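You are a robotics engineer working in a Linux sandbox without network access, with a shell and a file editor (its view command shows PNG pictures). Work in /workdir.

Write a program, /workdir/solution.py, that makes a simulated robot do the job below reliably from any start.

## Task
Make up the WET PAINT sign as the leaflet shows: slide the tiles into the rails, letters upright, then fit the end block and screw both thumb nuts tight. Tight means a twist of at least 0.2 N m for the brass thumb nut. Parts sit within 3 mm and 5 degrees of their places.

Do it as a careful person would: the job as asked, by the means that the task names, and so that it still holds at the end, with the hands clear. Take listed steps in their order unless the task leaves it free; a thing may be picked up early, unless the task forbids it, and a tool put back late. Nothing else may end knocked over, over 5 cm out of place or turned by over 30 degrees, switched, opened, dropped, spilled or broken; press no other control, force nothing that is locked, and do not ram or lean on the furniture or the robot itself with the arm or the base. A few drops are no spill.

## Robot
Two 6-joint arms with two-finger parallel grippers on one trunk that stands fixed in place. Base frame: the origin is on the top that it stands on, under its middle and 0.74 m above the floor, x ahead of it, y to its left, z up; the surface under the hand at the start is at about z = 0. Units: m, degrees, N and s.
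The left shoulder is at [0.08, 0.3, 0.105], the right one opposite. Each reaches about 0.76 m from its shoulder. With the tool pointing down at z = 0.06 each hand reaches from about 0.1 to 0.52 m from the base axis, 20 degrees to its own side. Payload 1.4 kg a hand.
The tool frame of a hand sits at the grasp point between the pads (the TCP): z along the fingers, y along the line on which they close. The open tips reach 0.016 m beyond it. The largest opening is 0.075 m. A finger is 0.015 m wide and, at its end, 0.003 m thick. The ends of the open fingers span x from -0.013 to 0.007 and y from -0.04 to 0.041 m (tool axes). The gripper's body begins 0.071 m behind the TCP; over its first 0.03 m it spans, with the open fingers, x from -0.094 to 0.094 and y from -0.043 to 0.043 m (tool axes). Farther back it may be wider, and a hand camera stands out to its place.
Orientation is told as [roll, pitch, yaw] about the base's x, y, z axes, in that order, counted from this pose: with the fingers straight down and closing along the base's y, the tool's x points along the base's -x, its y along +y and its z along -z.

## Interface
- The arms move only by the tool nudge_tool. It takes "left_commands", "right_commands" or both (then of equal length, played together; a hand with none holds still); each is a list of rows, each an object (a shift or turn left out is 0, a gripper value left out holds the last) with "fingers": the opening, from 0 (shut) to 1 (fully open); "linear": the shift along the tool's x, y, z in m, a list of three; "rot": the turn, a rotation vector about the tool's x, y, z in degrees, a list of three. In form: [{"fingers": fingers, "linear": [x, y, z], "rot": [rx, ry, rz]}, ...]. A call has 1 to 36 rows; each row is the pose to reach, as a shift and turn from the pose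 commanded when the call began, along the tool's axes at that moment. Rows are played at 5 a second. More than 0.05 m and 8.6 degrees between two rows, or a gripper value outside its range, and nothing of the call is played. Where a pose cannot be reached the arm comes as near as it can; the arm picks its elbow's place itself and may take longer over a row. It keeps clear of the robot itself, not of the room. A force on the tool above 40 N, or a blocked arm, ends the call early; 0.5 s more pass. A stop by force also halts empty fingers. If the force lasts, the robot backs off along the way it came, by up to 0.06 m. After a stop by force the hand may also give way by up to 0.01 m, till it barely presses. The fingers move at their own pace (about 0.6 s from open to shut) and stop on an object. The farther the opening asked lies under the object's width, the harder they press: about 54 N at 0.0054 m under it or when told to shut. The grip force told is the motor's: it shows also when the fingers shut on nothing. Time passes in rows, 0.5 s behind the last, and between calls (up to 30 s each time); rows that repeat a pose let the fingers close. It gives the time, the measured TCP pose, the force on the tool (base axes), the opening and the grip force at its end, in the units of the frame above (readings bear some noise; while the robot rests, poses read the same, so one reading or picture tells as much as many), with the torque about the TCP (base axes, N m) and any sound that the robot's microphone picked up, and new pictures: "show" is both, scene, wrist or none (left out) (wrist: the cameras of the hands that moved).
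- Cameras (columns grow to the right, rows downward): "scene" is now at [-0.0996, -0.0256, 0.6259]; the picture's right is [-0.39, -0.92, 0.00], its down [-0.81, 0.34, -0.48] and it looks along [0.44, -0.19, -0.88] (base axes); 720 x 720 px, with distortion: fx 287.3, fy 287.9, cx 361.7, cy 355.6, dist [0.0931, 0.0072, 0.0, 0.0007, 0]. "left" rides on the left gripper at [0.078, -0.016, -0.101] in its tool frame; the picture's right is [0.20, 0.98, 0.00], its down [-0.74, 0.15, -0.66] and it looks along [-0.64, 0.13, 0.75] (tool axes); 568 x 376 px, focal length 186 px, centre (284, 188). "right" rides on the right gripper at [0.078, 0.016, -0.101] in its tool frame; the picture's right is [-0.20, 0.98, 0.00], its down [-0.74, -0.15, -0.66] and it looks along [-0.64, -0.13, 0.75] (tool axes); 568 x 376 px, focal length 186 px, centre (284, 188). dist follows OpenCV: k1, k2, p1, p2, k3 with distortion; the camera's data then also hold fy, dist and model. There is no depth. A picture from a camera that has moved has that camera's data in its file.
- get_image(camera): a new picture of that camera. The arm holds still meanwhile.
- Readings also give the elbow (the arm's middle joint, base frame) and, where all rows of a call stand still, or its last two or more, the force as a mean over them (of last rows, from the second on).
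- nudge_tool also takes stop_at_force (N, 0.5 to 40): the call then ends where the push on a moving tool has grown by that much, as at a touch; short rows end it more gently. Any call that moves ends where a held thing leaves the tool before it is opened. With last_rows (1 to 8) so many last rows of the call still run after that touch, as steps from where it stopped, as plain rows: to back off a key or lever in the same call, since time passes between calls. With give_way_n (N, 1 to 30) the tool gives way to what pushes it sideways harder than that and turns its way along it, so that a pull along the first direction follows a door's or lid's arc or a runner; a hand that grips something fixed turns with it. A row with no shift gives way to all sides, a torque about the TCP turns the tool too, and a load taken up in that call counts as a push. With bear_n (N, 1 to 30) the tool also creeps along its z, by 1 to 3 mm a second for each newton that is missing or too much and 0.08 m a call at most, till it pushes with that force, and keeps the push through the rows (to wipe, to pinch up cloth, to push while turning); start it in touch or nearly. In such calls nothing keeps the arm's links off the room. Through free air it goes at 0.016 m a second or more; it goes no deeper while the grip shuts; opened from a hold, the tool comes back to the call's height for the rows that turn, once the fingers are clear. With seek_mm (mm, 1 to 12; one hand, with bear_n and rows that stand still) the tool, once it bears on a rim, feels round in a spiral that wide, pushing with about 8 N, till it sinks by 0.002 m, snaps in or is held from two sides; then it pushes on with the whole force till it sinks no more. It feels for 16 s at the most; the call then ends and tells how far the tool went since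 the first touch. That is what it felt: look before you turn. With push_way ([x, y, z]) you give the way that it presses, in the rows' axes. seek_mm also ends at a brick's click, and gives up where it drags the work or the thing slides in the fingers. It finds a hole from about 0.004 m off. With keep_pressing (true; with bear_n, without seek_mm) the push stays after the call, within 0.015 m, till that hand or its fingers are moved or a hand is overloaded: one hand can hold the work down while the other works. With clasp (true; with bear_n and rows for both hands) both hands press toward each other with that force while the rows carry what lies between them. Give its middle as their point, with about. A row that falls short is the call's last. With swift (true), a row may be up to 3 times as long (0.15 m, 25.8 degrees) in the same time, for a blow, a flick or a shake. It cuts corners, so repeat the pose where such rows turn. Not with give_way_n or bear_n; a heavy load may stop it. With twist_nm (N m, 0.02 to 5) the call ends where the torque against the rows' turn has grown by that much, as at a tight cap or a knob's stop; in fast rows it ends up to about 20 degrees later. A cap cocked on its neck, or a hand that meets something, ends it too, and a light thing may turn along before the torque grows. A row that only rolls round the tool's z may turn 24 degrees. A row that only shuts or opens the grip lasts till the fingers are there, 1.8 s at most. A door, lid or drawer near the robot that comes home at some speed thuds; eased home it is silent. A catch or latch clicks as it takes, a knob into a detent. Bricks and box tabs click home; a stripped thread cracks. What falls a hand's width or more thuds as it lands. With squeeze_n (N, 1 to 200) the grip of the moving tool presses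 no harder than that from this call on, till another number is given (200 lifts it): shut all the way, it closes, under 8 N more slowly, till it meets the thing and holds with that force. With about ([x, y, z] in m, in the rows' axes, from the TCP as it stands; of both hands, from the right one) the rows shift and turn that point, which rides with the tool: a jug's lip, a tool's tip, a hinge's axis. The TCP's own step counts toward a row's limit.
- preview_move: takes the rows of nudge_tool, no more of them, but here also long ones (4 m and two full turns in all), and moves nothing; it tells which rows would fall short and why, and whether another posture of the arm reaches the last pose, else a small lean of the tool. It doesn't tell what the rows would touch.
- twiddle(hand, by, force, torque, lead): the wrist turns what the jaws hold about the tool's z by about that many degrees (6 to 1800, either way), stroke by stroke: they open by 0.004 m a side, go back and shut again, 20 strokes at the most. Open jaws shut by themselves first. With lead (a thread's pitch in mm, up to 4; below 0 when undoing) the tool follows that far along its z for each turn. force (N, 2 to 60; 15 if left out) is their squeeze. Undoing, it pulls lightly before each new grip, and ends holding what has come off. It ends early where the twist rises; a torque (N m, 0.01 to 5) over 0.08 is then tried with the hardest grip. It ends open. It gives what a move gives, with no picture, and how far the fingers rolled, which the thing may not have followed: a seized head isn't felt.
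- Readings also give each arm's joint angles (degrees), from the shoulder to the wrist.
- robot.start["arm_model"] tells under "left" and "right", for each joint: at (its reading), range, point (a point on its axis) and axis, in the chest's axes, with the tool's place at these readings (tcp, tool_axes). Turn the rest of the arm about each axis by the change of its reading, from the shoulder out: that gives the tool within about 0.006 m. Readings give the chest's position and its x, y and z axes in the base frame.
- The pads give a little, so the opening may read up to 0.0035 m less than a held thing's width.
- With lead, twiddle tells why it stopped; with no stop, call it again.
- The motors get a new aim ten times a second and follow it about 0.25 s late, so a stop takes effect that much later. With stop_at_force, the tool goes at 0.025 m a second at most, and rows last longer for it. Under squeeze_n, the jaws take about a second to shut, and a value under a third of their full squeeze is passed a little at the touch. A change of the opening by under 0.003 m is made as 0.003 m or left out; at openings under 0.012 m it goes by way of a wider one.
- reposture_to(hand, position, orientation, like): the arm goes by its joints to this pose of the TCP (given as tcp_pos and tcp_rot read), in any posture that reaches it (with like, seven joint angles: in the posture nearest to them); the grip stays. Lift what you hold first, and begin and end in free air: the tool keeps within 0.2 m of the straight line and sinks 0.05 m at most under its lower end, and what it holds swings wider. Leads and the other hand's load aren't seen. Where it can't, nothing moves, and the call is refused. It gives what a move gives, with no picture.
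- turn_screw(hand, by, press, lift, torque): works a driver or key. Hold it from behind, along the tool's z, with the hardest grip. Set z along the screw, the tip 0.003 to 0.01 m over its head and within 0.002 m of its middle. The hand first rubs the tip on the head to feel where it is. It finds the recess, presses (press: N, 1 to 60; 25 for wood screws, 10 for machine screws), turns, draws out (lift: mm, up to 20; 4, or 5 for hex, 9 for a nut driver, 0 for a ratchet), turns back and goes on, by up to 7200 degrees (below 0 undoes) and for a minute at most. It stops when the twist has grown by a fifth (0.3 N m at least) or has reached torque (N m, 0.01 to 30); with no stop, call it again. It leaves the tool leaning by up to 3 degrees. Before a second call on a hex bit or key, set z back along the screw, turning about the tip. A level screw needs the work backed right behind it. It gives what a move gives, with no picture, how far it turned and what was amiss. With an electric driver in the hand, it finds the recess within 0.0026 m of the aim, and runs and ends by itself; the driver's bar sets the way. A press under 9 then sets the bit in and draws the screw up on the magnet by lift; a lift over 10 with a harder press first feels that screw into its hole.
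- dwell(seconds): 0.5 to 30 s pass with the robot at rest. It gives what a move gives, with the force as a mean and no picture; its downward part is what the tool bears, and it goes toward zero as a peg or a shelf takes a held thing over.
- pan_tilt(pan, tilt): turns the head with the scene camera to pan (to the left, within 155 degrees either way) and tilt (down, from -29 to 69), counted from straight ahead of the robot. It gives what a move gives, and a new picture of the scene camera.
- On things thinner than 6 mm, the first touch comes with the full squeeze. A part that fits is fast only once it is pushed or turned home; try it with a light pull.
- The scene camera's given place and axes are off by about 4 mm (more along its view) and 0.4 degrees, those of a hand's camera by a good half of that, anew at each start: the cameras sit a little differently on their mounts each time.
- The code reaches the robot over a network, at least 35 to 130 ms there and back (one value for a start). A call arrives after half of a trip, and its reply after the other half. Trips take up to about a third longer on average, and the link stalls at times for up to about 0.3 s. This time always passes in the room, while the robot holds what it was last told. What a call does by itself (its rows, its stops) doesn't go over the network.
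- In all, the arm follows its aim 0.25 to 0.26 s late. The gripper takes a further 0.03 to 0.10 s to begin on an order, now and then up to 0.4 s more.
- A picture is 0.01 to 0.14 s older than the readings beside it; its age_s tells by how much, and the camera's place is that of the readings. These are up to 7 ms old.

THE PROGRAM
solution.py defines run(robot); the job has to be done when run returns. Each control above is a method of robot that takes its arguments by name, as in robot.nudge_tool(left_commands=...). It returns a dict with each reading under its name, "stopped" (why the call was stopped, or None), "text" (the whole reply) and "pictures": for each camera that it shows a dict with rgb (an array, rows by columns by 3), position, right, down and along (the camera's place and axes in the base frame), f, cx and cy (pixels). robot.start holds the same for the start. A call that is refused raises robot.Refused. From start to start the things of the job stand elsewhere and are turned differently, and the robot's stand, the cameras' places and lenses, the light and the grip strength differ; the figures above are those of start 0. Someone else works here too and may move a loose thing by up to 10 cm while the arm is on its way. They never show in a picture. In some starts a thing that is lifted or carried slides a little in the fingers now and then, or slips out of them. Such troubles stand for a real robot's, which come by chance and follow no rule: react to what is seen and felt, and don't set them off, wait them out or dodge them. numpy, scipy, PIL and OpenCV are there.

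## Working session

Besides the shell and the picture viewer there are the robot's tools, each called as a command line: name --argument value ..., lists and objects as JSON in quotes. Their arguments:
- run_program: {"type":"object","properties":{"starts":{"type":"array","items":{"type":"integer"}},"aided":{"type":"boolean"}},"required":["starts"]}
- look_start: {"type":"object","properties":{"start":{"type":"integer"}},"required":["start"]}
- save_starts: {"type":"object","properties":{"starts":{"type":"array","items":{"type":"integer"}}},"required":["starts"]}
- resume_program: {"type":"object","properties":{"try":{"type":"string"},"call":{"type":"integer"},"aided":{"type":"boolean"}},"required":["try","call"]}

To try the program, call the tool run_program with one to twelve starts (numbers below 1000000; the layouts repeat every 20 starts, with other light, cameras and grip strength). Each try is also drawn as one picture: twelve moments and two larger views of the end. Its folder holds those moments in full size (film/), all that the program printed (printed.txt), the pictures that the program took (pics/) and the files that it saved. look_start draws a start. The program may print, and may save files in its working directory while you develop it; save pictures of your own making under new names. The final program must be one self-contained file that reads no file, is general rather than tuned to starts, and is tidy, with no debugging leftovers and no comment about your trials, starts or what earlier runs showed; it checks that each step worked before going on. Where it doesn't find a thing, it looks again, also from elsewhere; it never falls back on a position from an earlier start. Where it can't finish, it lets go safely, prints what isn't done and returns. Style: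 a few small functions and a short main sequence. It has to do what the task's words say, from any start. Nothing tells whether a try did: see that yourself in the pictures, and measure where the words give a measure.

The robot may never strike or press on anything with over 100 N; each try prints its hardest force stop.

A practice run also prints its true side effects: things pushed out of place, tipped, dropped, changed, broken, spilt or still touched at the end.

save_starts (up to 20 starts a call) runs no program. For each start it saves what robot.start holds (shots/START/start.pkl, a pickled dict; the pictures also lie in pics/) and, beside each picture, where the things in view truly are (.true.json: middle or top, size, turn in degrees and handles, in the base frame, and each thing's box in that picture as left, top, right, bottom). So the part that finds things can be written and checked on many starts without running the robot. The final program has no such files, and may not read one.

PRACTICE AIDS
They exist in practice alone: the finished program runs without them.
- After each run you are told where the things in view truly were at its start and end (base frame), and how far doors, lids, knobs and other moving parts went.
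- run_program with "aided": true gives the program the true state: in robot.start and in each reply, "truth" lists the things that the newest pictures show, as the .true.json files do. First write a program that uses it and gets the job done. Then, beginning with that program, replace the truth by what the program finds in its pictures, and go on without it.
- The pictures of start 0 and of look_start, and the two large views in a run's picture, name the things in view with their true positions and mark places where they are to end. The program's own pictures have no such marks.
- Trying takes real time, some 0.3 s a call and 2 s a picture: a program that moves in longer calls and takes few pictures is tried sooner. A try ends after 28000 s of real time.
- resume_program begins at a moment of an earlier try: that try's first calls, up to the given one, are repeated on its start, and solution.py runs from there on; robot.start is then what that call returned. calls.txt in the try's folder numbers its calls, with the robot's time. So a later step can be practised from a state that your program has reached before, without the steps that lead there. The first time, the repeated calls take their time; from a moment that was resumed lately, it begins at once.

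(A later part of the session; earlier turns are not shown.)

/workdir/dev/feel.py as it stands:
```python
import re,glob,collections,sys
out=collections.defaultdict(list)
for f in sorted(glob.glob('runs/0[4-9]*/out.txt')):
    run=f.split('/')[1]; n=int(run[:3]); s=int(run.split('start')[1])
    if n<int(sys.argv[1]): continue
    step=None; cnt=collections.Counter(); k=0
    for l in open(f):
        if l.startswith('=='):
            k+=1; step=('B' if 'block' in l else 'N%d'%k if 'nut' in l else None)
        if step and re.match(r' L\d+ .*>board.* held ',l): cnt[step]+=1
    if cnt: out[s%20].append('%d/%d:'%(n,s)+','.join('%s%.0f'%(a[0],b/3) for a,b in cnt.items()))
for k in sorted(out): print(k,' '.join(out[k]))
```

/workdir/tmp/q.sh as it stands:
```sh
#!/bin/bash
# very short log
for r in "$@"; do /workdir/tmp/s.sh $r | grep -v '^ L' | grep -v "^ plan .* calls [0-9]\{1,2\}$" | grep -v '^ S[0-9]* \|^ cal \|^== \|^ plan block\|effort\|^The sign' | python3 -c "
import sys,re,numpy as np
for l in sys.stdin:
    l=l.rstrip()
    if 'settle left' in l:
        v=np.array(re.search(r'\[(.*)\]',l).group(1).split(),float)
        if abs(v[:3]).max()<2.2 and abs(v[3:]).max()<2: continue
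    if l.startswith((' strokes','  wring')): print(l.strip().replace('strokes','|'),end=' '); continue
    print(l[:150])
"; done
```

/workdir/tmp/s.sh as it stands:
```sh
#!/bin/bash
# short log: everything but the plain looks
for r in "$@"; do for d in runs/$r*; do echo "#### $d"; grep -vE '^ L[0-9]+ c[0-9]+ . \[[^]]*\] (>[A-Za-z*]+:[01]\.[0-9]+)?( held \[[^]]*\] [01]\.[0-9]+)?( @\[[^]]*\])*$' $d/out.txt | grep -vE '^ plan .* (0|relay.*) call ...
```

run_program --starts '[741,743,744,746,747,748,750,754,757,758]'

```text
start 741: the program ran to its end; ended at 1594 s after 796 calls; force stops 0; side effects: none; picture: runs/072_start741/film.png
truly, at the start (base frame, m): railed sign board middle [0.308, -0.21, 0.019], turned 116.0 degrees; diamond tile middle [0.452, 0.074, 0.011], turned -91.0 degrees; letter w tile middle [0.451, -0.458, 0.011], turned -90.0 degrees; letter e tile middle [0.368, 0.166, 0.011], turned -91.0 degrees; letter t tile middle [0.28, 0.077, 0.011], turned -91.0 degrees; diamond tile middle [0.365, -0.534, 0.011], turned -90.0 degrees; letter p tile middle [0.282, 0.167, 0.011], turned -91.0 degrees; letter a tile middle [0.451, -0.533, 0.011], turned -90.0 degrees; letter i tile middle [0.454, 0.164, 0.011], turned -91.0 degrees; letter n tile middle [0.366, 0.076, 0.011], turned -91.0 degrees; letter t tile middle [0.365, -0.459, 0.011], turned -90.0 degrees; end block middle [0.395, -0.611, 0.01], turned -90.0 degrees; brass thumb nut middle [0.299, -0.514, 0.011], turned -6.0 degrees; brass thumb nut middle [0.123, -0.431, 0.007], turned 46.0 degrees; end block tray middle [0.365, -0.537, 0.007], turned -90.0 degrees; tile tray middle [0.367, 0.121, 0.007], turned -91.0 degrees
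truly, at the end (base frame, m): railed sign board middle [0.309, -0.208, 0.019], turned 116.0 degrees; diamond tile middle [0.315, -0.304, 0.021], turned 116.0 degrees; letter w tile middle [0.296, -0.264, 0.021], turned 116.0 degrees; letter e tile middle [0.277, -0.225, 0.021], turned 116.0 degrees; letter t tile middle [0.258, -0.185, 0.021], turned 116.0 degrees; diamond tile middle [0.239, -0.146, 0.021], turned 116.0 degrees; letter p tile middle [0.379, -0.273, 0.021], turned 116.0 degrees; letter a tile middle [0.361, -0.234, 0.021], turned 116.0 degrees; letter i tile middle [0.342, -0.194, 0.021], turned 116.0 degrees; letter n tile middle [0.323, -0.154, 0.021], turned 116.0 degrees; letter t tile middle [0.304, -0.114, 0.021], turned 116.0 degrees; end block middle [0.25, -0.086, 0.02], turned -64.0 degrees; brass thumb nut middle [0.183, -0.117, 0.033], turned -85.0 degrees; brass thumb nut middle [0.317, -0.053, 0.033], turned -50.0 degrees; end block tray middle [0.365, -0.537, 0.007], turned -90.0 degrees; orange t-shirt middle [0.297, -0.84, 0.035], its own corners (two of the hem, then the upper outer ends) [[0.216, -0.835, 0.002], [0.292, -0.817, 0.001], [0.313, -0.938, 0.001], [0.236, -0.767, 0.003]], the middle of its top edge [0.389, -0.893, 0.002], 17% lying open

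start 743: the program ran to its end; ended at 1644 s after 1045 calls; force stops 0; side effects: none; picture: runs/072_start743/film.png
truly, at the start (base frame, m): railed sign board middle [0.3, 0.074, 0.019], turned -148.0 degrees; diamond tile middle [0.424, 0.416, 0.011], turned -88.0 degrees; letter w tile middle [0.46, -0.195, 0.011], turned -81.0 degrees; letter e tile middle [0.335, 0.503, 0.011], turned -88.0 degrees; letter t tile middle [0.252, 0.411, 0.011], turned -88.0 degrees; diamond tile middle [0.387, -0.282, 0.011], turned -81.0 degrees; letter p tile middle [0.249, 0.501, 0.011], turned -88.0 degrees; letter a tile middle [0.472, -0.269, 0.011], turned -81.0 degrees; letter i tile middle [0.421, 0.506, 0.011], turned -88.0 degrees; letter n tile middle [0.338, 0.413, 0.011], turned -88.0 degrees; letter t tile middle [0.375, -0.208, 0.011], turned -81.0 degrees; end block middle [0.428, -0.354, 0.01], turned -81.0 degrees; brass thumb nut middle [0.253, -0.116, 0.007], turned 81.0 degrees; brass thumb nut middle [0.069, -0.171, 0.007], turned -136.0 degrees; end block tray middle [0.387, -0.285, 0.007], turned -81.0 degrees; tile tray middle [0.336, 0.458, 0.007], turned -88.0 degrees
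truly, at the end (base frame, m): railed sign board middle [0.298, 0.077, 0.019], turned -149.0 degrees; diamond tile middle [0.241, 0.002, 0.021], turned -150.0 degrees; letter w tile middle [0.355, 0.069, 0.021], turned -150.0 degrees; letter e tile middle [0.317, 0.046, 0.021], turned -150.0 degrees; letter t tile middle [0.204, 0.064, 0.021], turned -150.0 degrees; diamond tile middle [0.393, 0.091, 0.021], turned -150.0 degrees; letter p tile middle [0.356, 0.153, 0.021], turned -150.0 degrees; letter a tile middle [0.318, 0.131, 0.021], turned -150.0 degrees; letter i tile middle [0.28, 0.109, 0.021], turned -150.0 degrees; letter n tile middle [0.242, 0.087, 0.021], turned -150.0 degrees; letter t tile middle [0.279, 0.024, 0.021], turned -150.0 degrees; end block middle [0.18, 0.008, 0.02], turned 31.0 degrees; brass thumb nut middle [0.218, -0.056, 0.033], turned 79.0 degrees; brass thumb nut middle [0.143, 0.072, 0.033], turned -106.0 degrees; orange t-shirt middle [0.297, -0.54, 0.035], its own corners (two of the hem, then the upper outer ends) [[0.216, -0.535, 0.002], [0.292, -0.517, 0.001], [0.313, -0.638, 0.001], [0.236, -0.467, 0.003]], the middle of its top edge [0.389, -0.593, 0.002], 17% lying open; tile tray middle [0.336, 0.458, 0.007], turned -88.0 degrees

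start 744: the program ran to its end; ended at 2061 s after 1124 calls; force stops 0; side effects: none; picture: runs/072_start744/film.png
truly, at the start (base frame, m): railed sign board middle [0.393, -0.105, 0.019], turned 87.0 degrees; diamond tile middle [0.418, 0.169, 0.011], turned -85.0 degrees; letter w tile middle [0.438, -0.38, 0.011], turned -89.0 degrees; letter e tile middle [0.325, 0.252, 0.011], turned -85.0 degrees; letter t tile middle [0.247, 0.155, 0.011], turned -85.0 degrees; diamond tile middle [0.354, -0.457, 0.011], turned -89.0 degrees; letter p tile middle [0.239, 0.244, 0.011], turned -85.0 degrees; letter a tile middle [0.44, -0.455, 0.011], turned -89.0 degrees; letter i tile middle [0.411, 0.259, 0.011], turned -85.0 degrees; letter n tile middle [0.333, 0.162, 0.011], turned -85.0 degrees; letter t tile middle [0.352, -0.382, 0.011], turned -89.0 degrees; end block middle [0.386, -0.533, 0.01], turned -89.0 degrees; brass thumb nut middle [0.247, -0.275, 0.007], turned -129.0 degrees; tile tray middle [0.329, 0.207, 0.007], turned -85.0 degrees; end block tray middle [0.354, -0.46, 0.007], turned -89.0 degrees; wet paint sign leaflet middle [0.623, -0.082, 0.133], turned -90.0 degrees
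truly, at the end (base frame, m): railed sign board middle [0.392, -0.102, 0.019], turned 88.0 degrees; diamond tile middle [0.352, -0.189, 0.021], turned 88.0 degrees; letter w tile middle [0.354, -0.145, 0.021], turned 88.0 degrees; letter e tile middle [0.356, -0.101, 0.021], turned 88.0 degrees; letter t tile middle [0.358, -0.057, 0.021], turned 88.0 degrees; diamond tile middle [0.359, -0.013, 0.021], turned 88.0 degrees; letter p tile middle [0.424, -0.192, 0.021], turned 88.0 degrees; letter a tile middle [0.426, -0.148, 0.021], turned 88.0 degrees; letter i tile middle [0.428, -0.104, 0.021], turned 88.0 degrees; letter n tile middle [0.429, -0.06, 0.021], turned 88.0 degrees; letter t tile middle [0.431, -0.016, 0.021], turned 88.0 degrees; end block middle [0.397, 0.034, 0.02], turned -92.0 degrees; brass thumb nut middle [0.323, 0.038, 0.033], turned -162.0 degrees; brass thumb nut middle [0.471, 0.032, 0.033], turned -86.0 degrees; orange t-shirt middle [0.297, -0.74, 0.035], its own corners (two of the hem, then the upper outer ends) [[0.216, -0.735, 0.002], [0.292, -0.717, 0.001], [0.313, -0.838, 0.001], [0.236, -0.667, 0.003]], the middle of its top edge [0.389, -0.793, 0.002], 17% lying open; end block tray middle [0.354, -0.46, 0.007], turned -89.0 degrees

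start 746: the program ran to its end; ended at 1630 s after 849 calls; force stops 0; side effects: none; picture: runs/072_start746/film.png
truly, at the start (base frame, m): railed sign board middle [0.333, -0.097, 0.019], turned -81.0 degrees; diamond tile middle [0.449, 0.19, 0.011], turned -100.0 degrees; letter w tile middle [0.484, -0.4, 0.011], turned -89.0 degrees; letter e tile middle [0.38, 0.294, 0.011], turned -100.0 degrees; letter t tile middle [0.28, 0.221, 0.011], turned -100.0 degrees; diamond tile middle [0.399, -0.477, 0.011], turned -89.0 degrees; letter p tile middle [0.296, 0.309, 0.011], turned -100.0 degrees; letter a tile middle [0.485, -0.475, 0.011], turned -89.0 degrees; letter i tile middle [0.465, 0.279, 0.011], turned -100.0 degrees; letter n tile middle [0.364, 0.205, 0.011], turned -100.0 degrees; letter t tile middle [0.398, -0.402, 0.011], turned -89.0 degrees; end block middle [0.431, -0.553, 0.01], turned -89.0 degrees; brass thumb nut middle [0.233, -0.313, 0.007], turned 47.0 degrees; brass thumb nut middle [0.286, -0.418, 0.011], turned 158.0 degrees; tile tray middle [0.372, 0.25, 0.007], turned -100.0 degrees; end block tray middle [0.399, -0.48, 0.007], turned -89.0 degrees
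truly, at the end (base frame, m): railed sign board middle [0.331, -0.097, 0.019], turned -82.0 degrees; diamond tile middle [0.379, -0.178, 0.021], turned -82.0 degrees; letter w tile middle [0.36, -0.048, 0.021], turned -82.0 degrees; letter e tile middle [0.366, -0.091, 0.021], turned -82.0 degrees; letter t tile middle [0.308, -0.188, 0.021], turned -82.0 degrees; diamond tile middle [0.354, -0.004, 0.021], turned -82.0 degrees; letter p tile middle [0.283, -0.014, 0.021], turned -82.0 degrees; letter a tile middle [0.289, -0.057, 0.021], turned -82.0 degrees; letter i tile middle [0.295, -0.101, 0.021], turned -82.0 degrees; letter n tile middle [0.301, -0.145, 0.021], turned -82.0 degrees; letter t tile middle [0.372, -0.135, 0.021], turned -82.0 degrees; end block middle [0.35, -0.232, 0.02], turned -82.0 degrees; brass thumb nut middle [0.423, -0.222, 0.033], turned 21.0 degrees; brass thumb nut middle [0.276, -0.242, 0.033], turned -137.0 degrees; orange t-shirt middle [0.297, -0.74, 0.035], its own corners (two of the hem, then the upper outer ends) [[0.216, -0.735, 0.002], [0.292, -0.717, 0.001], [0.313, -0.838, 0.001], [0.236, -0.667, 0.003]], the middle of its top edge [0.389, -0.793, 0.002], 17% lying open; end block tray middle [0.399, -0.48, 0.007], turned -89.0 degrees

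start 747: the program ran to its end; ended at 1735 s after 959 calls; force stops 0; side effects: none; picture: runs/072_start747/film.png
truly, at the start (base frame, m): railed sign board middle [0.253, -0.006, 0.019], turned -161.0 degrees; diamond tile middle [0.35, 0.264, 0.011], turned -94.0 degrees; letter w tile middle [0.378, -0.375, 0.011], turned -95.0 degrees; letter e tile middle [0.27, 0.359, 0.011], turned -94.0 degrees; letter t tile middle [0.179, 0.275, 0.011], turned -94.0 degrees; diamond tile middle [0.286, -0.442, 0.011], turned -95.0 degrees; letter p tile middle [0.184, 0.365, 0.011], turned -94.0 degrees; letter a tile middle [0.371, -0.449, 0.011], turned -95.0 degrees; letter i tile middle [0.356, 0.354, 0.011], turned -94.0 degrees; letter n tile middle [0.264, 0.27, 0.011], turned -94.0 degrees; letter t tile middle [0.293, -0.367, 0.011], turned -95.0 degrees; end block middle [0.309, -0.521, 0.01], turned -95.0 degrees; brass thumb nut middle [0.206, -0.232, 0.007], turned -95.0 degrees; tile tray middle [0.267, 0.314, 0.007], turned -94.0 degrees; wet paint sign leaflet middle [0.554, -0.183, 0.133], turned -91.0 degrees; end block tray middle [0.286, -0.445, 0.007], turned -95.0 degrees
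truly, at the end (base frame, m): railed sign board middle [0.251, -0.003, 0.019], turned -163.0 degrees; diamond tile middle [0.347, -0.011, 0.021], turned -163.0 degrees; letter w tile middle [0.305, -0.024, 0.021], turned -163.0 degrees; letter e tile middle [0.263, -0.037, 0.021], turned -163.0 degrees; letter t tile middle [0.221, -0.05, 0.021], turned -163.0 degrees; diamond tile middle [0.179, -0.063, 0.021], turned -163.0 degrees; letter p tile middle [0.326, 0.057, 0.021], turned -163.0 degrees; letter a tile middle [0.284, 0.044, 0.021], turned -163.0 degrees; letter i tile middle [0.241, 0.031, 0.021], turned -163.0 degrees; letter n tile middle [0.199, 0.018, 0.021], turned -163.0 degrees; letter t tile middle [0.157, 0.005, 0.021], turned -163.0 degrees; end block middle [0.121, -0.044, 0.02], turned 17.0 degrees; brass thumb nut middle [0.099, 0.026, 0.033], turned 12.0 degrees; brass thumb nut middle [0.143, -0.115, 0.033], turned -109.0 degrees; orange t-shirt middle [0.247, -0.69, 0.035], its own corners (two of the hem, then the upper outer ends) [[0.166, -0.685, 0.002], [0.242, -0.667, 0.001], [0.263, -0.788, 0.001], [0.186, -0.617, 0.003]], the middle of its top edge [0.339, -0.743, 0.002], 17% lying open; end block tray middle [0.286, -0.445, 0.007], turned -95.0 degrees

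start 748: the program ran to its end; ended at 1607 s after 858 calls; force stops 0; side effects: none; picture: runs/072_start748/film.png
truly, at the start (base frame, m): railed sign board middle [0.262, -0.098, 0.019], turned 174.0 degrees; diamond tile middle [0.426, 0.102, 0.011], turned -93.0 degrees; letter w tile middle [0.401, -0.38, 0.011], turned -86.0 degrees; letter e tile middle [0.344, 0.196, 0.011], turned -93.0 degrees; letter t tile middle [0.254, 0.11, 0.011], turned -93.0 degrees; diamond tile middle [0.32, -0.461, 0.011], turned -86.0 degrees; letter p tile middle [0.258, 0.2, 0.011], turned -93.0 degrees; letter a tile middle [0.406, -0.455, 0.011], turned -86.0 degrees; letter i tile middle [0.43, 0.192, 0.011], turned -93.0 degrees; letter n tile middle [0.34, 0.106, 0.011], turned -93.0 degrees; letter t tile middle [0.315, -0.386, 0.011], turned -86.0 degrees; end block middle [0.355, -0.536, 0.01], turned -86.0 degrees; brass thumb nut middle [0.211, -0.399, 0.011], turned 118.0 degrees; brass thumb nut middle [0.23, -0.47, 0.011], turned 94.0 degrees; end block tray middle [0.32, -0.464, 0.007], turned -86.0 degrees; tile tray middle [0.342, 0.151, 0.007], turned -93.0 degrees
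truly, at the end (base frame, m): railed sign board middle [0.262, -0.098, 0.019], turned 174.0 degrees; diamond tile middle [0.347, -0.143, 0.021], turned 174.0 degrees; letter w tile middle [0.303, -0.139, 0.021], turned 174.0 degrees; letter e tile middle [0.259, -0.135, 0.021], turned 174.0 degrees; letter t tile middle [0.215, -0.13, 0.021], turned 174.0 degrees; diamond tile middle [0.171, -0.126, 0.021], turned 174.0 degrees; letter p tile middle [0.354, -0.071, 0.021], turned 174.0 degrees; letter a tile middle [0.31, -0.067, 0.021], turned 175.0 degrees; letter i tile middle [0.266, -0.063, 0.021], turned 175.0 degrees; letter n tile middle [0.222, -0.058, 0.021], turned 175.0 degrees; letter t tile middle [0.178, -0.054, 0.021], turned 175.0 degrees; end block middle [0.125, -0.084, 0.02], turned -6.0 degrees; brass thumb nut middle [0.119, -0.159, 0.033], turned -157.0 degrees; brass thumb nut middle [0.133, -0.012, 0.033], turned -126.0 degrees; orange t-shirt middle [0.297, -0.74, 0.035], its own corners (two of the hem, then the upper outer ends) [[0.216, -0.735, 0.002], [0.292, -0.717, 0.001], [0.313, -0.838, 0.001], [0.236, -0.667, 0.003]], the middle of its top edge [0.389, -0.793, 0.002], 17% lying open; end block tray middle [0.32, -0.464, 0.007], turned -86.0 degrees

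start 750: the program ran to its end; ended at 1551 s after 809 calls; force stops 0; side effects: none; picture: runs/072_start750/film.png
truly, at the start (base frame, m): railed sign board middle [0.261, 0.027, 0.019], turned -21.0 degrees; diamond tile middle [0.424, 0.315, 0.011], turned -87.0 degrees; letter w tile middle [0.429, -0.275, 0.011], turned -90.0 degrees; letter e tile middle [0.333, 0.4, 0.011], turned -87.0 degrees; letter t tile middle [0.252, 0.305, 0.011], turned -87.0 degrees; diamond tile middle [0.343, -0.35, 0.011], turned -90.0 degrees; letter p tile middle [0.247, 0.395, 0.011], turned -87.0 degrees; letter a tile middle [0.429, -0.35, 0.011], turned -90.0 degrees; letter i tile middle [0.419, 0.405, 0.011], turned -87.0 degrees; letter n tile middle [0.338, 0.31, 0.011], turned -87.0 degrees; letter t tile middle [0.343, -0.275, 0.011], turned -90.0 degrees; end block middle [0.372, -0.427, 0.01], turned -90.0 degrees; brass thumb nut middle [0.152, -0.161, 0.007], turned -83.0 degrees; brass thumb nut middle [0.189, -0.243, 0.007], turned 166.0 degrees; tile tray middle [0.335, 0.355, 0.007], turned -87.0 degrees; end block tray middle [0.343, -0.353, 0.007], turned -90.0 degrees
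truly, at the end (base frame, m): railed sign board middle [0.261, 0.029, 0.019], turned -20.0 degrees; diamond tile middle [0.355, 0.032, 0.021], turned -20.0 degrees; letter w tile middle [0.231, 0.078, 0.021], turned -20.0 degrees; letter e tile middle [0.272, 0.063, 0.021], turned -20.0 degrees; letter t tile middle [0.331, -0.035, 0.021], turned -20.0 degrees; diamond tile middle [0.19, 0.093, 0.021], turned -20.0 degrees; letter p tile middle [0.165, 0.026, 0.021], turned -20.0 degrees; letter a tile middle [0.207, 0.011, 0.021], turned -20.0 degrees; letter i tile middle [0.248, -0.005, 0.021], turned -20.0 degrees; letter n tile middle [0.289, -0.02, 0.021], turned -20.0 degrees; letter t tile middle [0.314, 0.048, 0.021], turned -20.0 degrees; end block middle [0.389, -0.019, 0.02], turned -20.0 degrees; brass thumb nut middle [0.415, 0.051, 0.033], turned -72.0 degrees; brass thumb nut middle [0.364, -0.088, 0.033], turned 146.0 degrees; orange t-shirt middle [0.297, -0.64, 0.035], its own corners (two of the hem, then the upper outer ends) [[0.216, -0.635, 0.002], [0.292, -0.617, 0.001], [0.313, -0.738, 0.001], [0.236, -0.567, 0.003]], the middle of its top edge [0.389, -0.693, 0.002], 17% lying open; tile tray middle [0.335, 0.355, 0.007], turned -87.0 degrees

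start 754: the program ran to its end; ended at 1471 s after 781 calls; force stops 0; side effects: none; picture: runs/072_start754/film.png
truly, at the start (base frame, m): railed sign board middle [0.351, -0.187, 0.019], turned -91.0 degrees; diamond tile middle [0.41, 0.138, 0.011], turned -82.0 degrees; letter w tile middle [0.466, -0.439, 0.011], turned -84.0 degrees; letter e tile middle [0.313, 0.216, 0.011], turned -82.0 degrees; letter t tile middle [0.239, 0.116, 0.011], turned -82.0 degrees; diamond tile middle [0.389, -0.523, 0.011], turned -84.0 degrees; letter p tile middle [0.227, 0.205, 0.011], turned -82.0 degrees; letter a tile middle [0.474, -0.513, 0.011], turned -84.0 degrees; letter i tile middle [0.398, 0.228, 0.011], turned -82.0 degrees; letter n tile middle [0.324, 0.127, 0.011], turned -82.0 degrees; letter t tile middle [0.381, -0.448, 0.011], turned -84.0 degrees; end block middle [0.427, -0.596, 0.01], turned -84.0 degrees; brass thumb nut middle [0.165, -0.391, 0.007], turned 167.0 degrees; brass thumb nut middle [0.226, -0.319, 0.007], turned -19.0 degrees; tile tray middle [0.318, 0.172, 0.007], turned -82.0 degrees; end block tray middle [0.389, -0.526, 0.007], turned -84.0 degrees
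truly, at the end (base frame, m): railed sign board middle [0.35, -0.187, 0.019], turned -91.0 degrees; diamond tile middle [0.384, -0.275, 0.021], turned -91.0 degrees; letter w tile middle [0.387, -0.143, 0.021], turned -91.0 degrees; letter e tile middle [0.386, -0.187, 0.021], turned -91.0 degrees; letter t tile middle [0.312, -0.273, 0.021], turned -91.0 degrees; diamond tile middle [0.388, -0.099, 0.021], turned -91.0 degrees; letter p tile middle [0.316, -0.097, 0.021], turned -91.0 degrees; letter a tile middle [0.315, -0.141, 0.021], turned -91.0 degrees; letter i tile middle [0.314, -0.185, 0.021], turned -91.0 degrees; letter n tile middle [0.313, -0.229, 0.021], turned -91.0 degrees; letter t tile middle [0.385, -0.231, 0.021], turned -91.0 degrees; end block middle [0.347, -0.324, 0.02], turned -91.0 degrees; brass thumb nut middle [0.273, -0.322, 0.033], turned -136.0 degrees; brass thumb nut middle [0.421, -0.325, 0.033], turned 40.0 degrees; orange t-shirt middle [0.297, -0.79, 0.035], its own corners (two of the hem, then the upper outer ends) [[0.216, -0.785, 0.002], [0.292, -0.767, 0.001], [0.313, -0.888, 0.001], [0.236, -0.717, 0.003]], the middle of its top edge [0.389, -0.843, 0.002], 17% lying open; end block tray middle [0.389, -0.526, 0.007], turned -84.0 degrees

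start 757: the program ran to its end; ended at 1591 s after 817 calls; force stops 0; side effects: none; picture: runs/072_start757/film.png
truly, at the start (base frame, m): railed sign board middle [0.274, -0.051, 0.019], turned 178.0 degrees; diamond tile middle [0.42, 0.307, 0.011], turned -85.0 degrees; letter w tile middle [0.45, -0.296, 0.011], turned -86.0 degrees; letter e tile middle [0.326, 0.389, 0.011], turned -85.0 degrees; letter t tile middle [0.249, 0.291, 0.011], turned -85.0 degrees; diamond tile middle [0.369, -0.377, 0.011], turned -86.0 degrees; letter p tile middle [0.24, 0.381, 0.011], turned -85.0 degrees; letter a tile middle [0.455, -0.371, 0.011], turned -86.0 degrees; letter i tile middle [0.412, 0.397, 0.011], turned -85.0 degrees; letter n tile middle [0.335, 0.299, 0.011], turned -85.0 degrees; letter t tile middle [0.364, -0.302, 0.011], turned -86.0 degrees; end block middle [0.404, -0.452, 0.01], turned -86.0 degrees; brass thumb nut middle [0.147, -0.241, 0.007], turned -101.0 degrees; brass thumb nut middle [0.217, -0.225, 0.007], turned 91.0 degrees; tile tray middle [0.33, 0.344, 0.007], turned -85.0 degrees; end block tray middle [0.369, -0.38, 0.007], turned -86.0 degrees
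truly, at the end (base frame, m): railed sign board middle [0.274, -0.05, 0.019], turned 178.0 degrees; diamond tile middle [0.185, -0.084, 0.021], turned 178.0 degrees; letter w tile middle [0.317, -0.088, 0.021], turned 178.0 degrees; letter e tile middle [0.273, -0.086, 0.021], turned 178.0 degrees; letter t tile middle [0.188, -0.011, 0.021], turned 178.0 degrees; diamond tile middle [0.361, -0.089, 0.021], turned 178.0 degrees; letter p tile middle [0.364, -0.017, 0.021], turned 178.0 degrees; letter a tile middle [0.32, -0.016, 0.021], turned 178.0 degrees; letter i tile middle [0.276, -0.014, 0.021], turned 178.0 degrees; letter n tile middle [0.232, -0.013, 0.021], turned 178.0 degrees; letter t tile middle [0.229, -0.085, 0.021], turned 178.0 degrees; end block middle [0.138, -0.045, 0.02], turned -2.0 degrees; brass thumb nut middle [0.135, -0.119, 0.033], turned -101.0 degrees; brass thumb nut middle [0.14, 0.028, 0.033], turned 58.0 degrees; orange t-shirt middle [0.297, -0.64, 0.035], its own corners (two of the hem, then the upper outer ends) [[0.216, -0.635, 0.002], [0.292, -0.617, 0.001], [0.313, -0.738, 0.001], [0.236, -0.567, 0.003]], the middle of its top edge [0.389, -0.693, 0.002], 17% lying open; tile tray middle [0.33, 0.344, 0.007], turned -85.0 degrees

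start 758: the program ran to its end; ended at 1544 s after 789 calls; force stops 0; side effects: none; picture: runs/072_start758/film.png
truly, at the start (base frame, m): railed sign board middle [0.304, -0.09, 0.019], turned -177.0 degrees; diamond tile middle [0.431, 0.143, 0.011], turned -101.0 degrees; letter w tile middle [0.396, -0.355, 0.011], turned -86.0 degrees; letter e tile middle [0.363, 0.248, 0.011], turned -101.0 degrees; letter t tile middle [0.262, 0.175, 0.011], turned -101.0 degrees; diamond tile middle [0.316, -0.436, 0.011], turned -86.0 degrees; letter p tile middle [0.279, 0.264, 0.011], turned -101.0 degrees; letter a tile middle [0.402, -0.429, 0.011], turned -86.0 degrees; letter i tile middle [0.448, 0.231, 0.011], turned -101.0 degrees; letter n tile middle [0.346, 0.159, 0.011], turned -101.0 degrees; letter t tile middle [0.31, -0.361, 0.011], turned -86.0 degrees; end block middle [0.352, -0.51, 0.01], turned -86.0 degrees; brass thumb nut middle [0.198, -0.237, 0.007], turned -118.0 degrees; tile tray middle [0.355, 0.203, 0.007], turned -101.0 degrees; end block tray middle [0.316, -0.439, 0.007], turned -86.0 degrees; wet paint sign leaflet middle [0.629, -0.146, 0.133], turned -91.0 degrees
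truly, at the end (base frame, m): railed sign board middle [0.303, -0.09, 0.019], turned -177.0 degrees; diamond tile middle [0.394, -0.121, 0.021], turned -177.0 degrees; letter w tile middle [0.35, -0.124, 0.021], turned -177.0 degrees; letter e tile middle [0.306, -0.127, 0.021], turned -177.0 degrees; letter t tile middle [0.262, -0.129, 0.021], turned -177.0 degrees; diamond tile middle [0.218, -0.131, 0.021], turned -177.0 degrees; letter p tile middle [0.39, -0.05, 0.021], turned -177.0 degrees; letter a tile middle [0.346, -0.052, 0.021], turned -177.0 degrees; letter i tile middle [0.302, -0.055, 0.021], turned -177.0 degrees; letter n tile middle [0.258, -0.057, 0.021], turned -177.0 degrees; letter t tile middle [0.214, -0.059, 0.021], turned -177.0 degrees; end block middle [0.168, -0.097, 0.02], turned 3.0 degrees; brass thumb nut middle [0.171, -0.171, 0.033], turned -147.0 degrees; brass thumb nut middle [0.163, -0.024, 0.033], turned -113.0 degrees; orange t-shirt middle [0.297, -0.74, 0.035], its own corners (two of the hem, then the upper outer ends) [[0.216, -0.735, 0.002], [0.292, -0.717, 0.001], [0.313, -0.838, 0.001], [0.236, -0.667, 0.003]], the middle of its top edge [0.389, -0.793, 0.002], 17% lying open; end block tray middle [0.316, -0.439, 0.007], turned -86.0 degrees
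```

```bash
cd /workdir && tmp/q.sh 072 | cut -c1-170; python3 dev/feel.py 72; python3 dev/bias.py 72 2>/dev/null; python3 dev/t_leaf.py 072
```

```text
#### runs/072_start741
  HOLES near [-0.  -0.5 -4.5] far [-0.1 -3.6] in 2 []
| right lean 0 [  30. -168.] wring 0.47/0.08 wring 0.42/0.08 | right lean 0 [  30. -168.] wring 0.41/0.07 wring 0.43/0.07 END t=1594 calls 796 real 1204
#### runs/072_start743
   settle left [-0.2 -0.5 -9.3 -0.1  0.  -0.1] 4
   settle left [-0.2 -0.2 -9.   0.2  0.1  0.1] 4
tile 1 of *WET*: the right hand does not get to its place
  HOLES near [ 0.2  0.1 -6.4] far [ 0.  -6.3] in 2 []
   settle left [-0.1 -0.8 -3.1 -0.4  0.2 -0.1] 3
| right lean 0 [300. 102.] wring 0.41/0.06 wring 0.44/0.06  plan nut [  67. -176.    0.] right turn -120 lean 8 op 75 relay [ 260. -100.] -150 calls 254
| left lean 8 [180. -18.] wring 0.52/0.08 wring 0.44/0.08 END t=1644 calls 1045 real 1259
#### runs/072_start744
   !! call 227 ['stopped in row 2 (left hand): the held thing left the tool; the commanded pose is now the measured one']
tile 4 of *WET*: a part slipped out of the left hand
tile 5 of PAINT: the tile is not in its rail
   settle left [-0.8 -0.7 -2.8  0.3  0.2 -0. ] 4
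   settle left [ 0.5 -0.4  3.   0.1  0.1 -0.2] 12
  HOLES near [ 0.5  0.4 -4.7] far [ 0.5 -4.8] in 2 []
| left lean 0 [315. 117.] wring 0.43/0.07 wring 0.43/0.07 | left lean 16 [300. 180.]    settle left [ 1.4 -0.9  4.6 -0.2 -0.3  0. ] 4
   settle left [ 0.9 -1.9  2.9 -0.2 -0.5 -0.1] 4
wring 0.45/0.07 wring 0.48/0.07 END t=2061 calls 1124 real 1422
#### runs/072_start746
  HOLES near [ 0.4 -0.6 -4.9] far [ 0.4 -4.3] in 2 []
a thumb nut: a part slipped out of the right hand
| right lean 0 [180. -18.] wring 0.41/0.07 wring 0.45/0.07 | right lean 0 [180. -18.] wring 0.48/0.08 wring 0.50/0.08 END t=1630 calls 849 real 1225
#### runs/072_start747
  HOLES near [ 0.1 -0.3 -4.9] far [-0.6 -4.9] in 2 []
| right lean 8 [315. 117.] wring 0.45/0.09 wring 0.49/0.09 | left lean 8 [195.  75.] wring 0.45/0.09 wring 0.48/0.09 END t=1734 calls 959 real 1327
#### runs/072_start748
tile 1 of PAINT: the P has been moved
  HOLES near [ 0.1  0.7 -4.9] far [-0.1 -5.8] in 2 []
| left lean 8 [210.  12.]    settle left [ 0.5  0.6 -2.2  0.4  0.2 -0.1] 4
wring 0.34/0.07 wring 0.46/0.07 | right lean 8 [   0. -198.] wring 0.46/0.12 wring 0.46/0.12 END t=1607 calls 858 real 1202
#### runs/072_start750
  HOLES near [-0.1  0.  -3.5] far [-0.6 -4.3] in 2 []
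| left lean 8 [  75. -123.]    settle left [-0.1 -2.2  0.6 -0.1 -0.  -0.1] 4
wring 0.34/0.08 wring 0.47/0.08 | right lean 0 [150. -48.] wring 0.43/0.09 wring 0.43/0.09 END t=1551 calls 809 real 1171
#### runs/072_start754
  HOLES near [ 0.2  0.6 -5.4] far [-0.6 -4.4] in 2 []
| right lean 0 [180. -18.] wring 0.47/0.07 wring 0.46/0.07 | right lean 0 [180. -18.] wring 0.39/0.05 wring 0.42/0.05 END t=1471 calls 781 real 1162
#### runs/072_start757
  HOLES near [ 0.1 -0.2 -5.4] far [ 0.4 -5.8] in 2 []
| right lean 8 [345. 147.] wring 0.46/0.07 wring 0.47/0.07 | left lean 8 [210.  12.] wring 0.45/0.09 wring 0.46/0.09 END t=1591 calls 817 real 1211
#### runs/072_start758
  HOLES near [-0.2 -0.3 -4.9] far [-0.1 -5.1] in 2 []
| right lean 0 [315. 117.] wring 0.48/0.09 wring 0.45/0.09 | right lean 8 [345. 147.] wring 0.59/0.10 wring 0.45/0.10 END t=1544 calls 789 real 1152
1 72/741:B1,N1,N1
3 72/743:B1,N1,N1
4 72/744:B1,N1,N1
6 72/746:B1,N1,N1
7 72/747:B1,N1,N1
8 72/748:B1,N1,N1
10 72/750:B1,N1,N1
14 72/754:B1,N1,N1
17 72/757:B1,N1,N1
18 72/758:B1,N1,N1
nut in 20 median [-0.2  0.3  0.  -0.1 -0.2] sd [0.37 0.52 1.   0.43 0.37]
nut out 0 median nan sd nan
block down 10 median [-0.25  0.2 ] sd [0.34 0.76]
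-1 [-0.1   0.45 -1.   -0.15 -0.3 ]
1 [-0.25  0.05  1.   -0.1   0.  ]
072 741:1.00(0,0) 743*:1.00(0,0) 744*:1.00(0,0) 746*:1.00(0,0) 747:1.00(0,0) 748*:1.00(0,0) 750:1.00(0,0) 754:1.00(0,0) 757:1.00(0,0) 758:1.00(0,0)
```

```bash
cd /workdir && sed -n 1,40p runs/072_start743/out.txt | cut -c1-190; echo; grep -n -B14 -A22 "not in its rail" runs/072_start744/out.txt | cut -c1-190; echo;  grep -n -B6 -A16 "slipped" runs/072_start746/out.txt | cut -c1-190
```

```text
== finding the parts t=0 call [0]
 S1 board[300, 69, 0]:0.96 tray:0.55 tray:0.62 *:0.94 A:0.75 T:0.72 W:0.81 T:0.83 N:0.97 *:0.99 P:1.00 E:0.82 I:0.97 nut[69, -175, 0]:0.71 nut[252, -121, 0]:0.70 block[427, -358, 4]:0.93
 L2 c9 l [2.9 4.9 1.5 2.8 2.8 1.9] >board:0.96 N:0.50
 L3 c11 l [-0.3 -2.4  0.   0.3 -0.3  0.3] T:0.14 E:0.42
   effort 1
 L4 c13 l [-1.5 -3.6  0.3 -0.6 -0.4 -0.4] I:0.07
 L5 c19 r [-6.7 13.9 -0.1  3.  -6.4  3. ] >board:0.63 A:0.45
 L6 c21 r [ 1.7 -1.3 -4.5 -0.1 -0.3  0.2] 
 L7 c23 r [-0.2  1.1 -0.4  0.2 -0.4  0.2] nut:0.45
 cal left [-0.   0.6  0.1  2.9  0.1  1.9] [12.8 -2.1  2.3  0.2  0.2  0. ] lens [ 1.5  2.9 -1.3 -0.  -0.1 -0.3] 0.88
 cal right [ 0.4  0.1 -0.4 -6.3  1.7 -2.5] [-28.6  -2.5   1.6  -0.5  -0.3   0.1] lens [ 1.7 -1.3  2.7  0.1  0.1  0.3] 0.91
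== tile 1 of *WET* t=90 call [27]
 plan * [ 386. -288.    4.] right turn 90 lean 0 op 60 0 calls 6
 L8 c35 r [-0.4 -0.9  0.3  0.1  0.3  0. ] >*:0.96 block:0.01
 L9 c37 r [-0.2 -0.5  0.   0.1  0.   0. ] >*:0.95 block:0.01
   settle left [-0.2 -0.5 -9.3 -0.1  0.  -0.1] 4
   settle left [-0.2 -0.2 -9.   0.2  0.1  0.1] 4
tile 1 of *WET*: the right hand does not get to its place
 S10 board[299, 69, 0]:0.95 tray:0.70 tray:0.53 *:0.93 A:0.74 T:0.78 W:0.69 T:0.92 N:0.98 *:0.92 P:0.93 E:0.91 I:0.97 nut[68, -175, 0]:0.71 nut[251, -120, 0]:0.68 block[401, -343, 4]:0.82
 plan * [ 384. -287.    4.] right turn 90 lean 0 op 52 0 calls 6
 L11 c63 r [-0.5  0.9 -0.  -0.  -0.1 -0.1] 
 LIES 12 *  [ 385. -287.    4.] yaw -81 tilt 0 sup 0.95
 plan * [ 385. -287.    4.] right turn 90 lean 0 op 52 0 calls 6
 L13 c71 r [-0.4  0.  -0.1 -0.1  0.1 -0. ] >*:0.97
 L14 c73 r [ 0.1 -1.5  0.6  0.1 -0.  -0.2] >*:0.97
 L15 c82 r [ 0.3 -1.1 -0.1 -0.1 -0.1 -0. ] >board:0.96 held [ 1.   1.2 -0.  -0.4 -0.2  0.1] 1.00
 L16 c84 r [ 0.2 -0.   0.1  0.  -0.  -0. ] >board:0.98 held [ 0.4 -0.1 -0.  -0.4  0.1 -0.2] 0.99
 L17 c91 r [-0.7  0.2 -0.7 -0.  -0.1  0.1] >*:1.00 @[80.8 35.6 13.9 -0.1]
== tile 2 of *WET* t=178 call [91]
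 plan W [ 459. -200.    4.] right turn 0 lean 0 op 74 relay [ 160. -140.] 30 calls 5
 L18 c98 r [-0.9  0.2 -0.1  0.2  0.2  0.1] >W:0.99
 L19 c100 r [ 0.1 -0.5  0.6  0.  -0.  -0.1] >W:0.97
 L20 c113 r [-1.6 -0.2  0.4  0.2 -0.  -0.1] T:0.54 N:0.45 held [-1.8  1.6 -0.6 -0.3 -0.2  0.2] 0.98
 plan W [ 161. -139.    0.] right turn -90 lean 0 op 60 0 calls 3
 L21 c122 r [ 0.1  0.7 -0.4 -0.  -0.   0.1] >W:1.00
 L22 c124 r [ 0.   0.  -0.   0.  -0.   0.1] >W:1.00
 L23 c133 r [ 0.2 -1.6 -0.4 -0.   0.1 -0.1] >board:0.74 *:0.49 held [-0.6 -1.5 -0.5 -0.   0.5  0.3] 0.74
 L24 c135 r [ 1.1 -0.  -0.3 -0.1 -0.   0. ] >board:0.76 *:0.46 held [-0.1  0.1  0.4  0.2 -0.3 -0. ] 0.84
 L25 c144 r [-1.   1.1 -0.7  0.1 -0.1  0.1] >W:0.94 @[81.6 36.7 13.8 -0.2]
== tile 3 of *WET* t=249 call [144]

123- L86 c571 l [-0.2 -0.2 -0.7 -0.   0.2 -0. ] >board:0.84 held [ 1.   2.6 -1.2  0.6 -1.4 -0.1] 0.96
124- L87 c573 l [-0.3 -0.9  0.   0.  -0.1 -0.1] >board:0.82 held [ 0.1  0.1 -0.1  0.1  0.4  0. ] 0.84
125- L88 c580 l [-0.1  0.6 -0.2  0.   0.1 -0. ] >N:0.99 @[ 84.  -35.9  13.8  -0.3]
126-== tile 5 of PAINT t=960 call [580]
127- plan T [ 346. -383.    4.] right turn 90 lean 0 op 52 relay [240.  20.] -30 calls 9
128- L89 c591 r [-0.2  0.4  0.3  0.  -0.1  0. ] >T:0.97
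129- L90 c593 r [ 0.5 -0.   0.   0.   0.1  0. ] >T:0.95
130- L91 c602 r [ 0.5 -1.1 -0.5 -0.2  0.   0. ]  held [-0.3  0.4 -0.   0.3  0.   0.1] 0.98
131- plan T [241.  19.   0.] left turn -90 lean 8 op 60 0 calls 10
132- L92 c619 l [ 0.6  0.6  0.3 -0.1 -0.   0.1] >T:1.00
133- L93 c621 l [-0.1 -0.4  0.   0.   0.  -0. ] >T:1.00
134- L94 c631 l [-0.8 -1.  -0.4  0.   0.1 -0.1] >board:0.89 held [ 0.3  2.6 -0.6  0.1 -0.  -0.1] 1.00
135- L95 c633 l [ 0.5  0.4 -0.   0.   0.   0. ] >board:0.88 held [ 0.  -0.3  0.4 -0.2  0.   0. ] 0.93
136- L96 c641 l [ 0.   0.6 -0.3  0.1  0.   0.1] >T:0.98 @[103.3 -36.4  13.8  -0.7]
137:tile 5 of PAINT: the tile is not in its rail
138- S97 board[388, -105, 0]:0.81 P:1.00 A:0.96 I:1.00 N:0.98 tray:0.62 tray:0.47 T[428, -6, 14]:0.93 nut[149, -344, 0]:0.71 nut[243, -273, 0]:0.71 block[380, -529, 4]:0.80
139- L98 c654 l [-0.6 -0.4  0.9 -0.   0.   0. ] >board:0.86
140- L99 c658 l [-0.6 -1.  -0.6  0.1  0.1 -0.1] >T:1.00 @[ 95.8 -36.2  13.8   0.5]
141-== pushing PAINT home t=1107 call [658]
142- L100 c661 l [-0.1  0.3  0.1  0.  -0.   0. ] >board:0.84
143-   settle left [-0.8 -0.7 -2.8  0.3  0.2 -0. ] 4
144- L101 c671 l [ 0.4  0.4 -0.5  0.1 -0.   0. ] >T:1.00 @[ 89.2 -35.8  13.7   0.8]
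145- L102 c674 l [ 0.2  0.1  0.1 -0.1  0.   0. ] >board:0.89
146- L103 c681 l [-0.  -0.1  0.2 -0.  -0.1  0. ] >T:1.00 @[ 87.4 -35.7  13.7   0.7]
147-== the end block t=1131 call [681]
148- plan block [ 380. -529.    4.] right turn 90 lean 16 op 64 1 calls 10
149- L104 c693 r [ 0.1  1.2 -0.2  0.3 -0.2  0. ] >block:0.75
150- L105 c695 r [ 0.  -0.2 -0.4  0.   0.1 -0. ] >block:0.72
151- L106 c706 r [ 0.5 -0.9 -1.  -0.1  0.1  0. ] >board:0.98 held [ 1.3  1.2  3.4 -0.8  0.2  0.4] 0.83 @[ 138.4   -2.2   49.7 -180. ] @[ 138.4   -2.2   49.7 -180. ]
152- L107 c708 r [-0.  -0.   0.1 -0.  -0.  -0. ] >board:1.00 held [-0.  -0.1 -0.3  0.5  0.  -0.2] 0.90 @[135.1   0.1  41.1 179.9] @[135.1   0.1  41.1 179.9]
153- L108 c711 r [-0.5  0.5 -0.1 -0.   0.   0.1] >board:0.99 held [-0.1  0.5  0.6  0.1  0.1 -0. ] 0.86 @[ 137.1    0.1   38.4 -180. ] @[ 137.1    0.1   38.4 -180. ]
154-   settle left [ 0.5 -0.4  3.   0.1  0.1 -0.2] 12
155-   settle left [ 0.  -0.5  0.  -0.1 -0.   0.1] 5
156- L109 c729 r [ 0.   0.5  0.4  0.  -0.   0.1]  held [ 0.2 -0.5  0.  -0.   0.   0.1] 0.78 @[137.    0.4  33.3 180. ] @[137.    0.4  33.3 180. ]
157-  HOLES near [ 0.5  0.4 -4.7] far [ 0.5 -4.8] in 2 []
158- L110 c734 r [ 0.4 -0.3 -0.3 -0.  -0.1 -0.1]  @[135.9   1.5  14.8 179.9]
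159-== a thumb nut t=1202 call [734]

121-  HOLES near [ 0.4 -0.6 -4.9] far [ 0.4 -4.3] in 2 []
122- L86 c529 r [ 0.1 -0.2 -0.1  0.  -0.  -0. ]  @[136.5   0.3  14.2   0. ]
123-== a thumb nut t=874 call [529]
124- plan nut [ 237. -327.   -0.] right turn 60 lean 0 op 42 0 calls 4
125- L87 c535 r [ 0.1 -0.4  0.4  0.2  0.  -0. ] board:0.06 >nut:0.73
126- L88 c537 r [ 0.3 -0.1 -0.2  0.  -0.   0. ] board:0.07 >nut:0.71
127:a thumb nut: a part slipped out of the right hand
128- S89 board[333, -110, 0]:0.95 tray:0.97 tray:0.59 nut[230, -325, 0]:0.71 nut[286, -433, 4]:0.70
129- plan nut [ 230. -325.   -0.] right turn 150 lean 0 op 42 9 calls 7
130- L90 c560 r [-1.5 -0.4  0.6 -0.  -0.2 -0. ] 
131- LIES 91 nut  [ 235. -325.   -0.] yaw 180 tilt 1 sup 0.71
132- plan nut [ 235. -325.   -0.] right turn 180 lean 0 op 42 9 calls 6
133- L92 c568 r [-0.2 -0.5  0.9 -0.1 -0.1 -0.2] >nut:0.75
134- L93 c570 r [0.7 0.5 0.  0.  0.  0.2] >nut:0.71
135- L94 c579 r [ 0.9  0.1  0.8  0.  -0.1  0.2] >board:0.99 held [ 1.3  0.3  0.   0.  -0.   0. ] 0.58 @[134.1  75.8  51.2 -89.9] @[134.1  75.8  51.2 -89.9]
136- L95 c581 r [-0.2 -0.1 -0.1  0.   0.1 -0. ] >board:0.97 held [-0.2 -0.3 -0.   0.  -0.   0. ] 0.55 @[135.3  74.1  43.1 -89.9] @[135.3  74.1  43.1 -89.9]
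137- L96 c583 r [-0.   0.1  0.1  0.   0.  -0. ] >board:0.91 held [ 0.1  0.3 -0.   0.  -0.  -0. ] 0.63 @[135.8  74.4  39.9 -89.9] @[135.8  74.4  39.9 -89.9]
138-   settle left [ 0.7  0.1  0.1 -0.1 -0.1 -0.1] 5
139- L97 c591 r [-0.6  0.6  0.4  0.1  0.3 -0.1]  held [-0.7 -1.2 -0.  -0.  -0.   0. ] 0.60 @[ 135.5   74.5   32.1 -159.6] @[ 135.5   74.5   32.1 -159.6]
140- strokes right lean 0 [180. -18.]
141- L98 c599 r [ 1.7 -0.9  1.1  0.1 -0.3 -0.2] >board:0.76 @[137.   74.   32.4  -0.1]
142-   stroke twist 0.06
143- L99 c607 r [ 0.7 -1.1 -0.8 -0.2 -0.1 -0. ] >board:0.73 @[136.8  74.1  32.5  -0. ]
```

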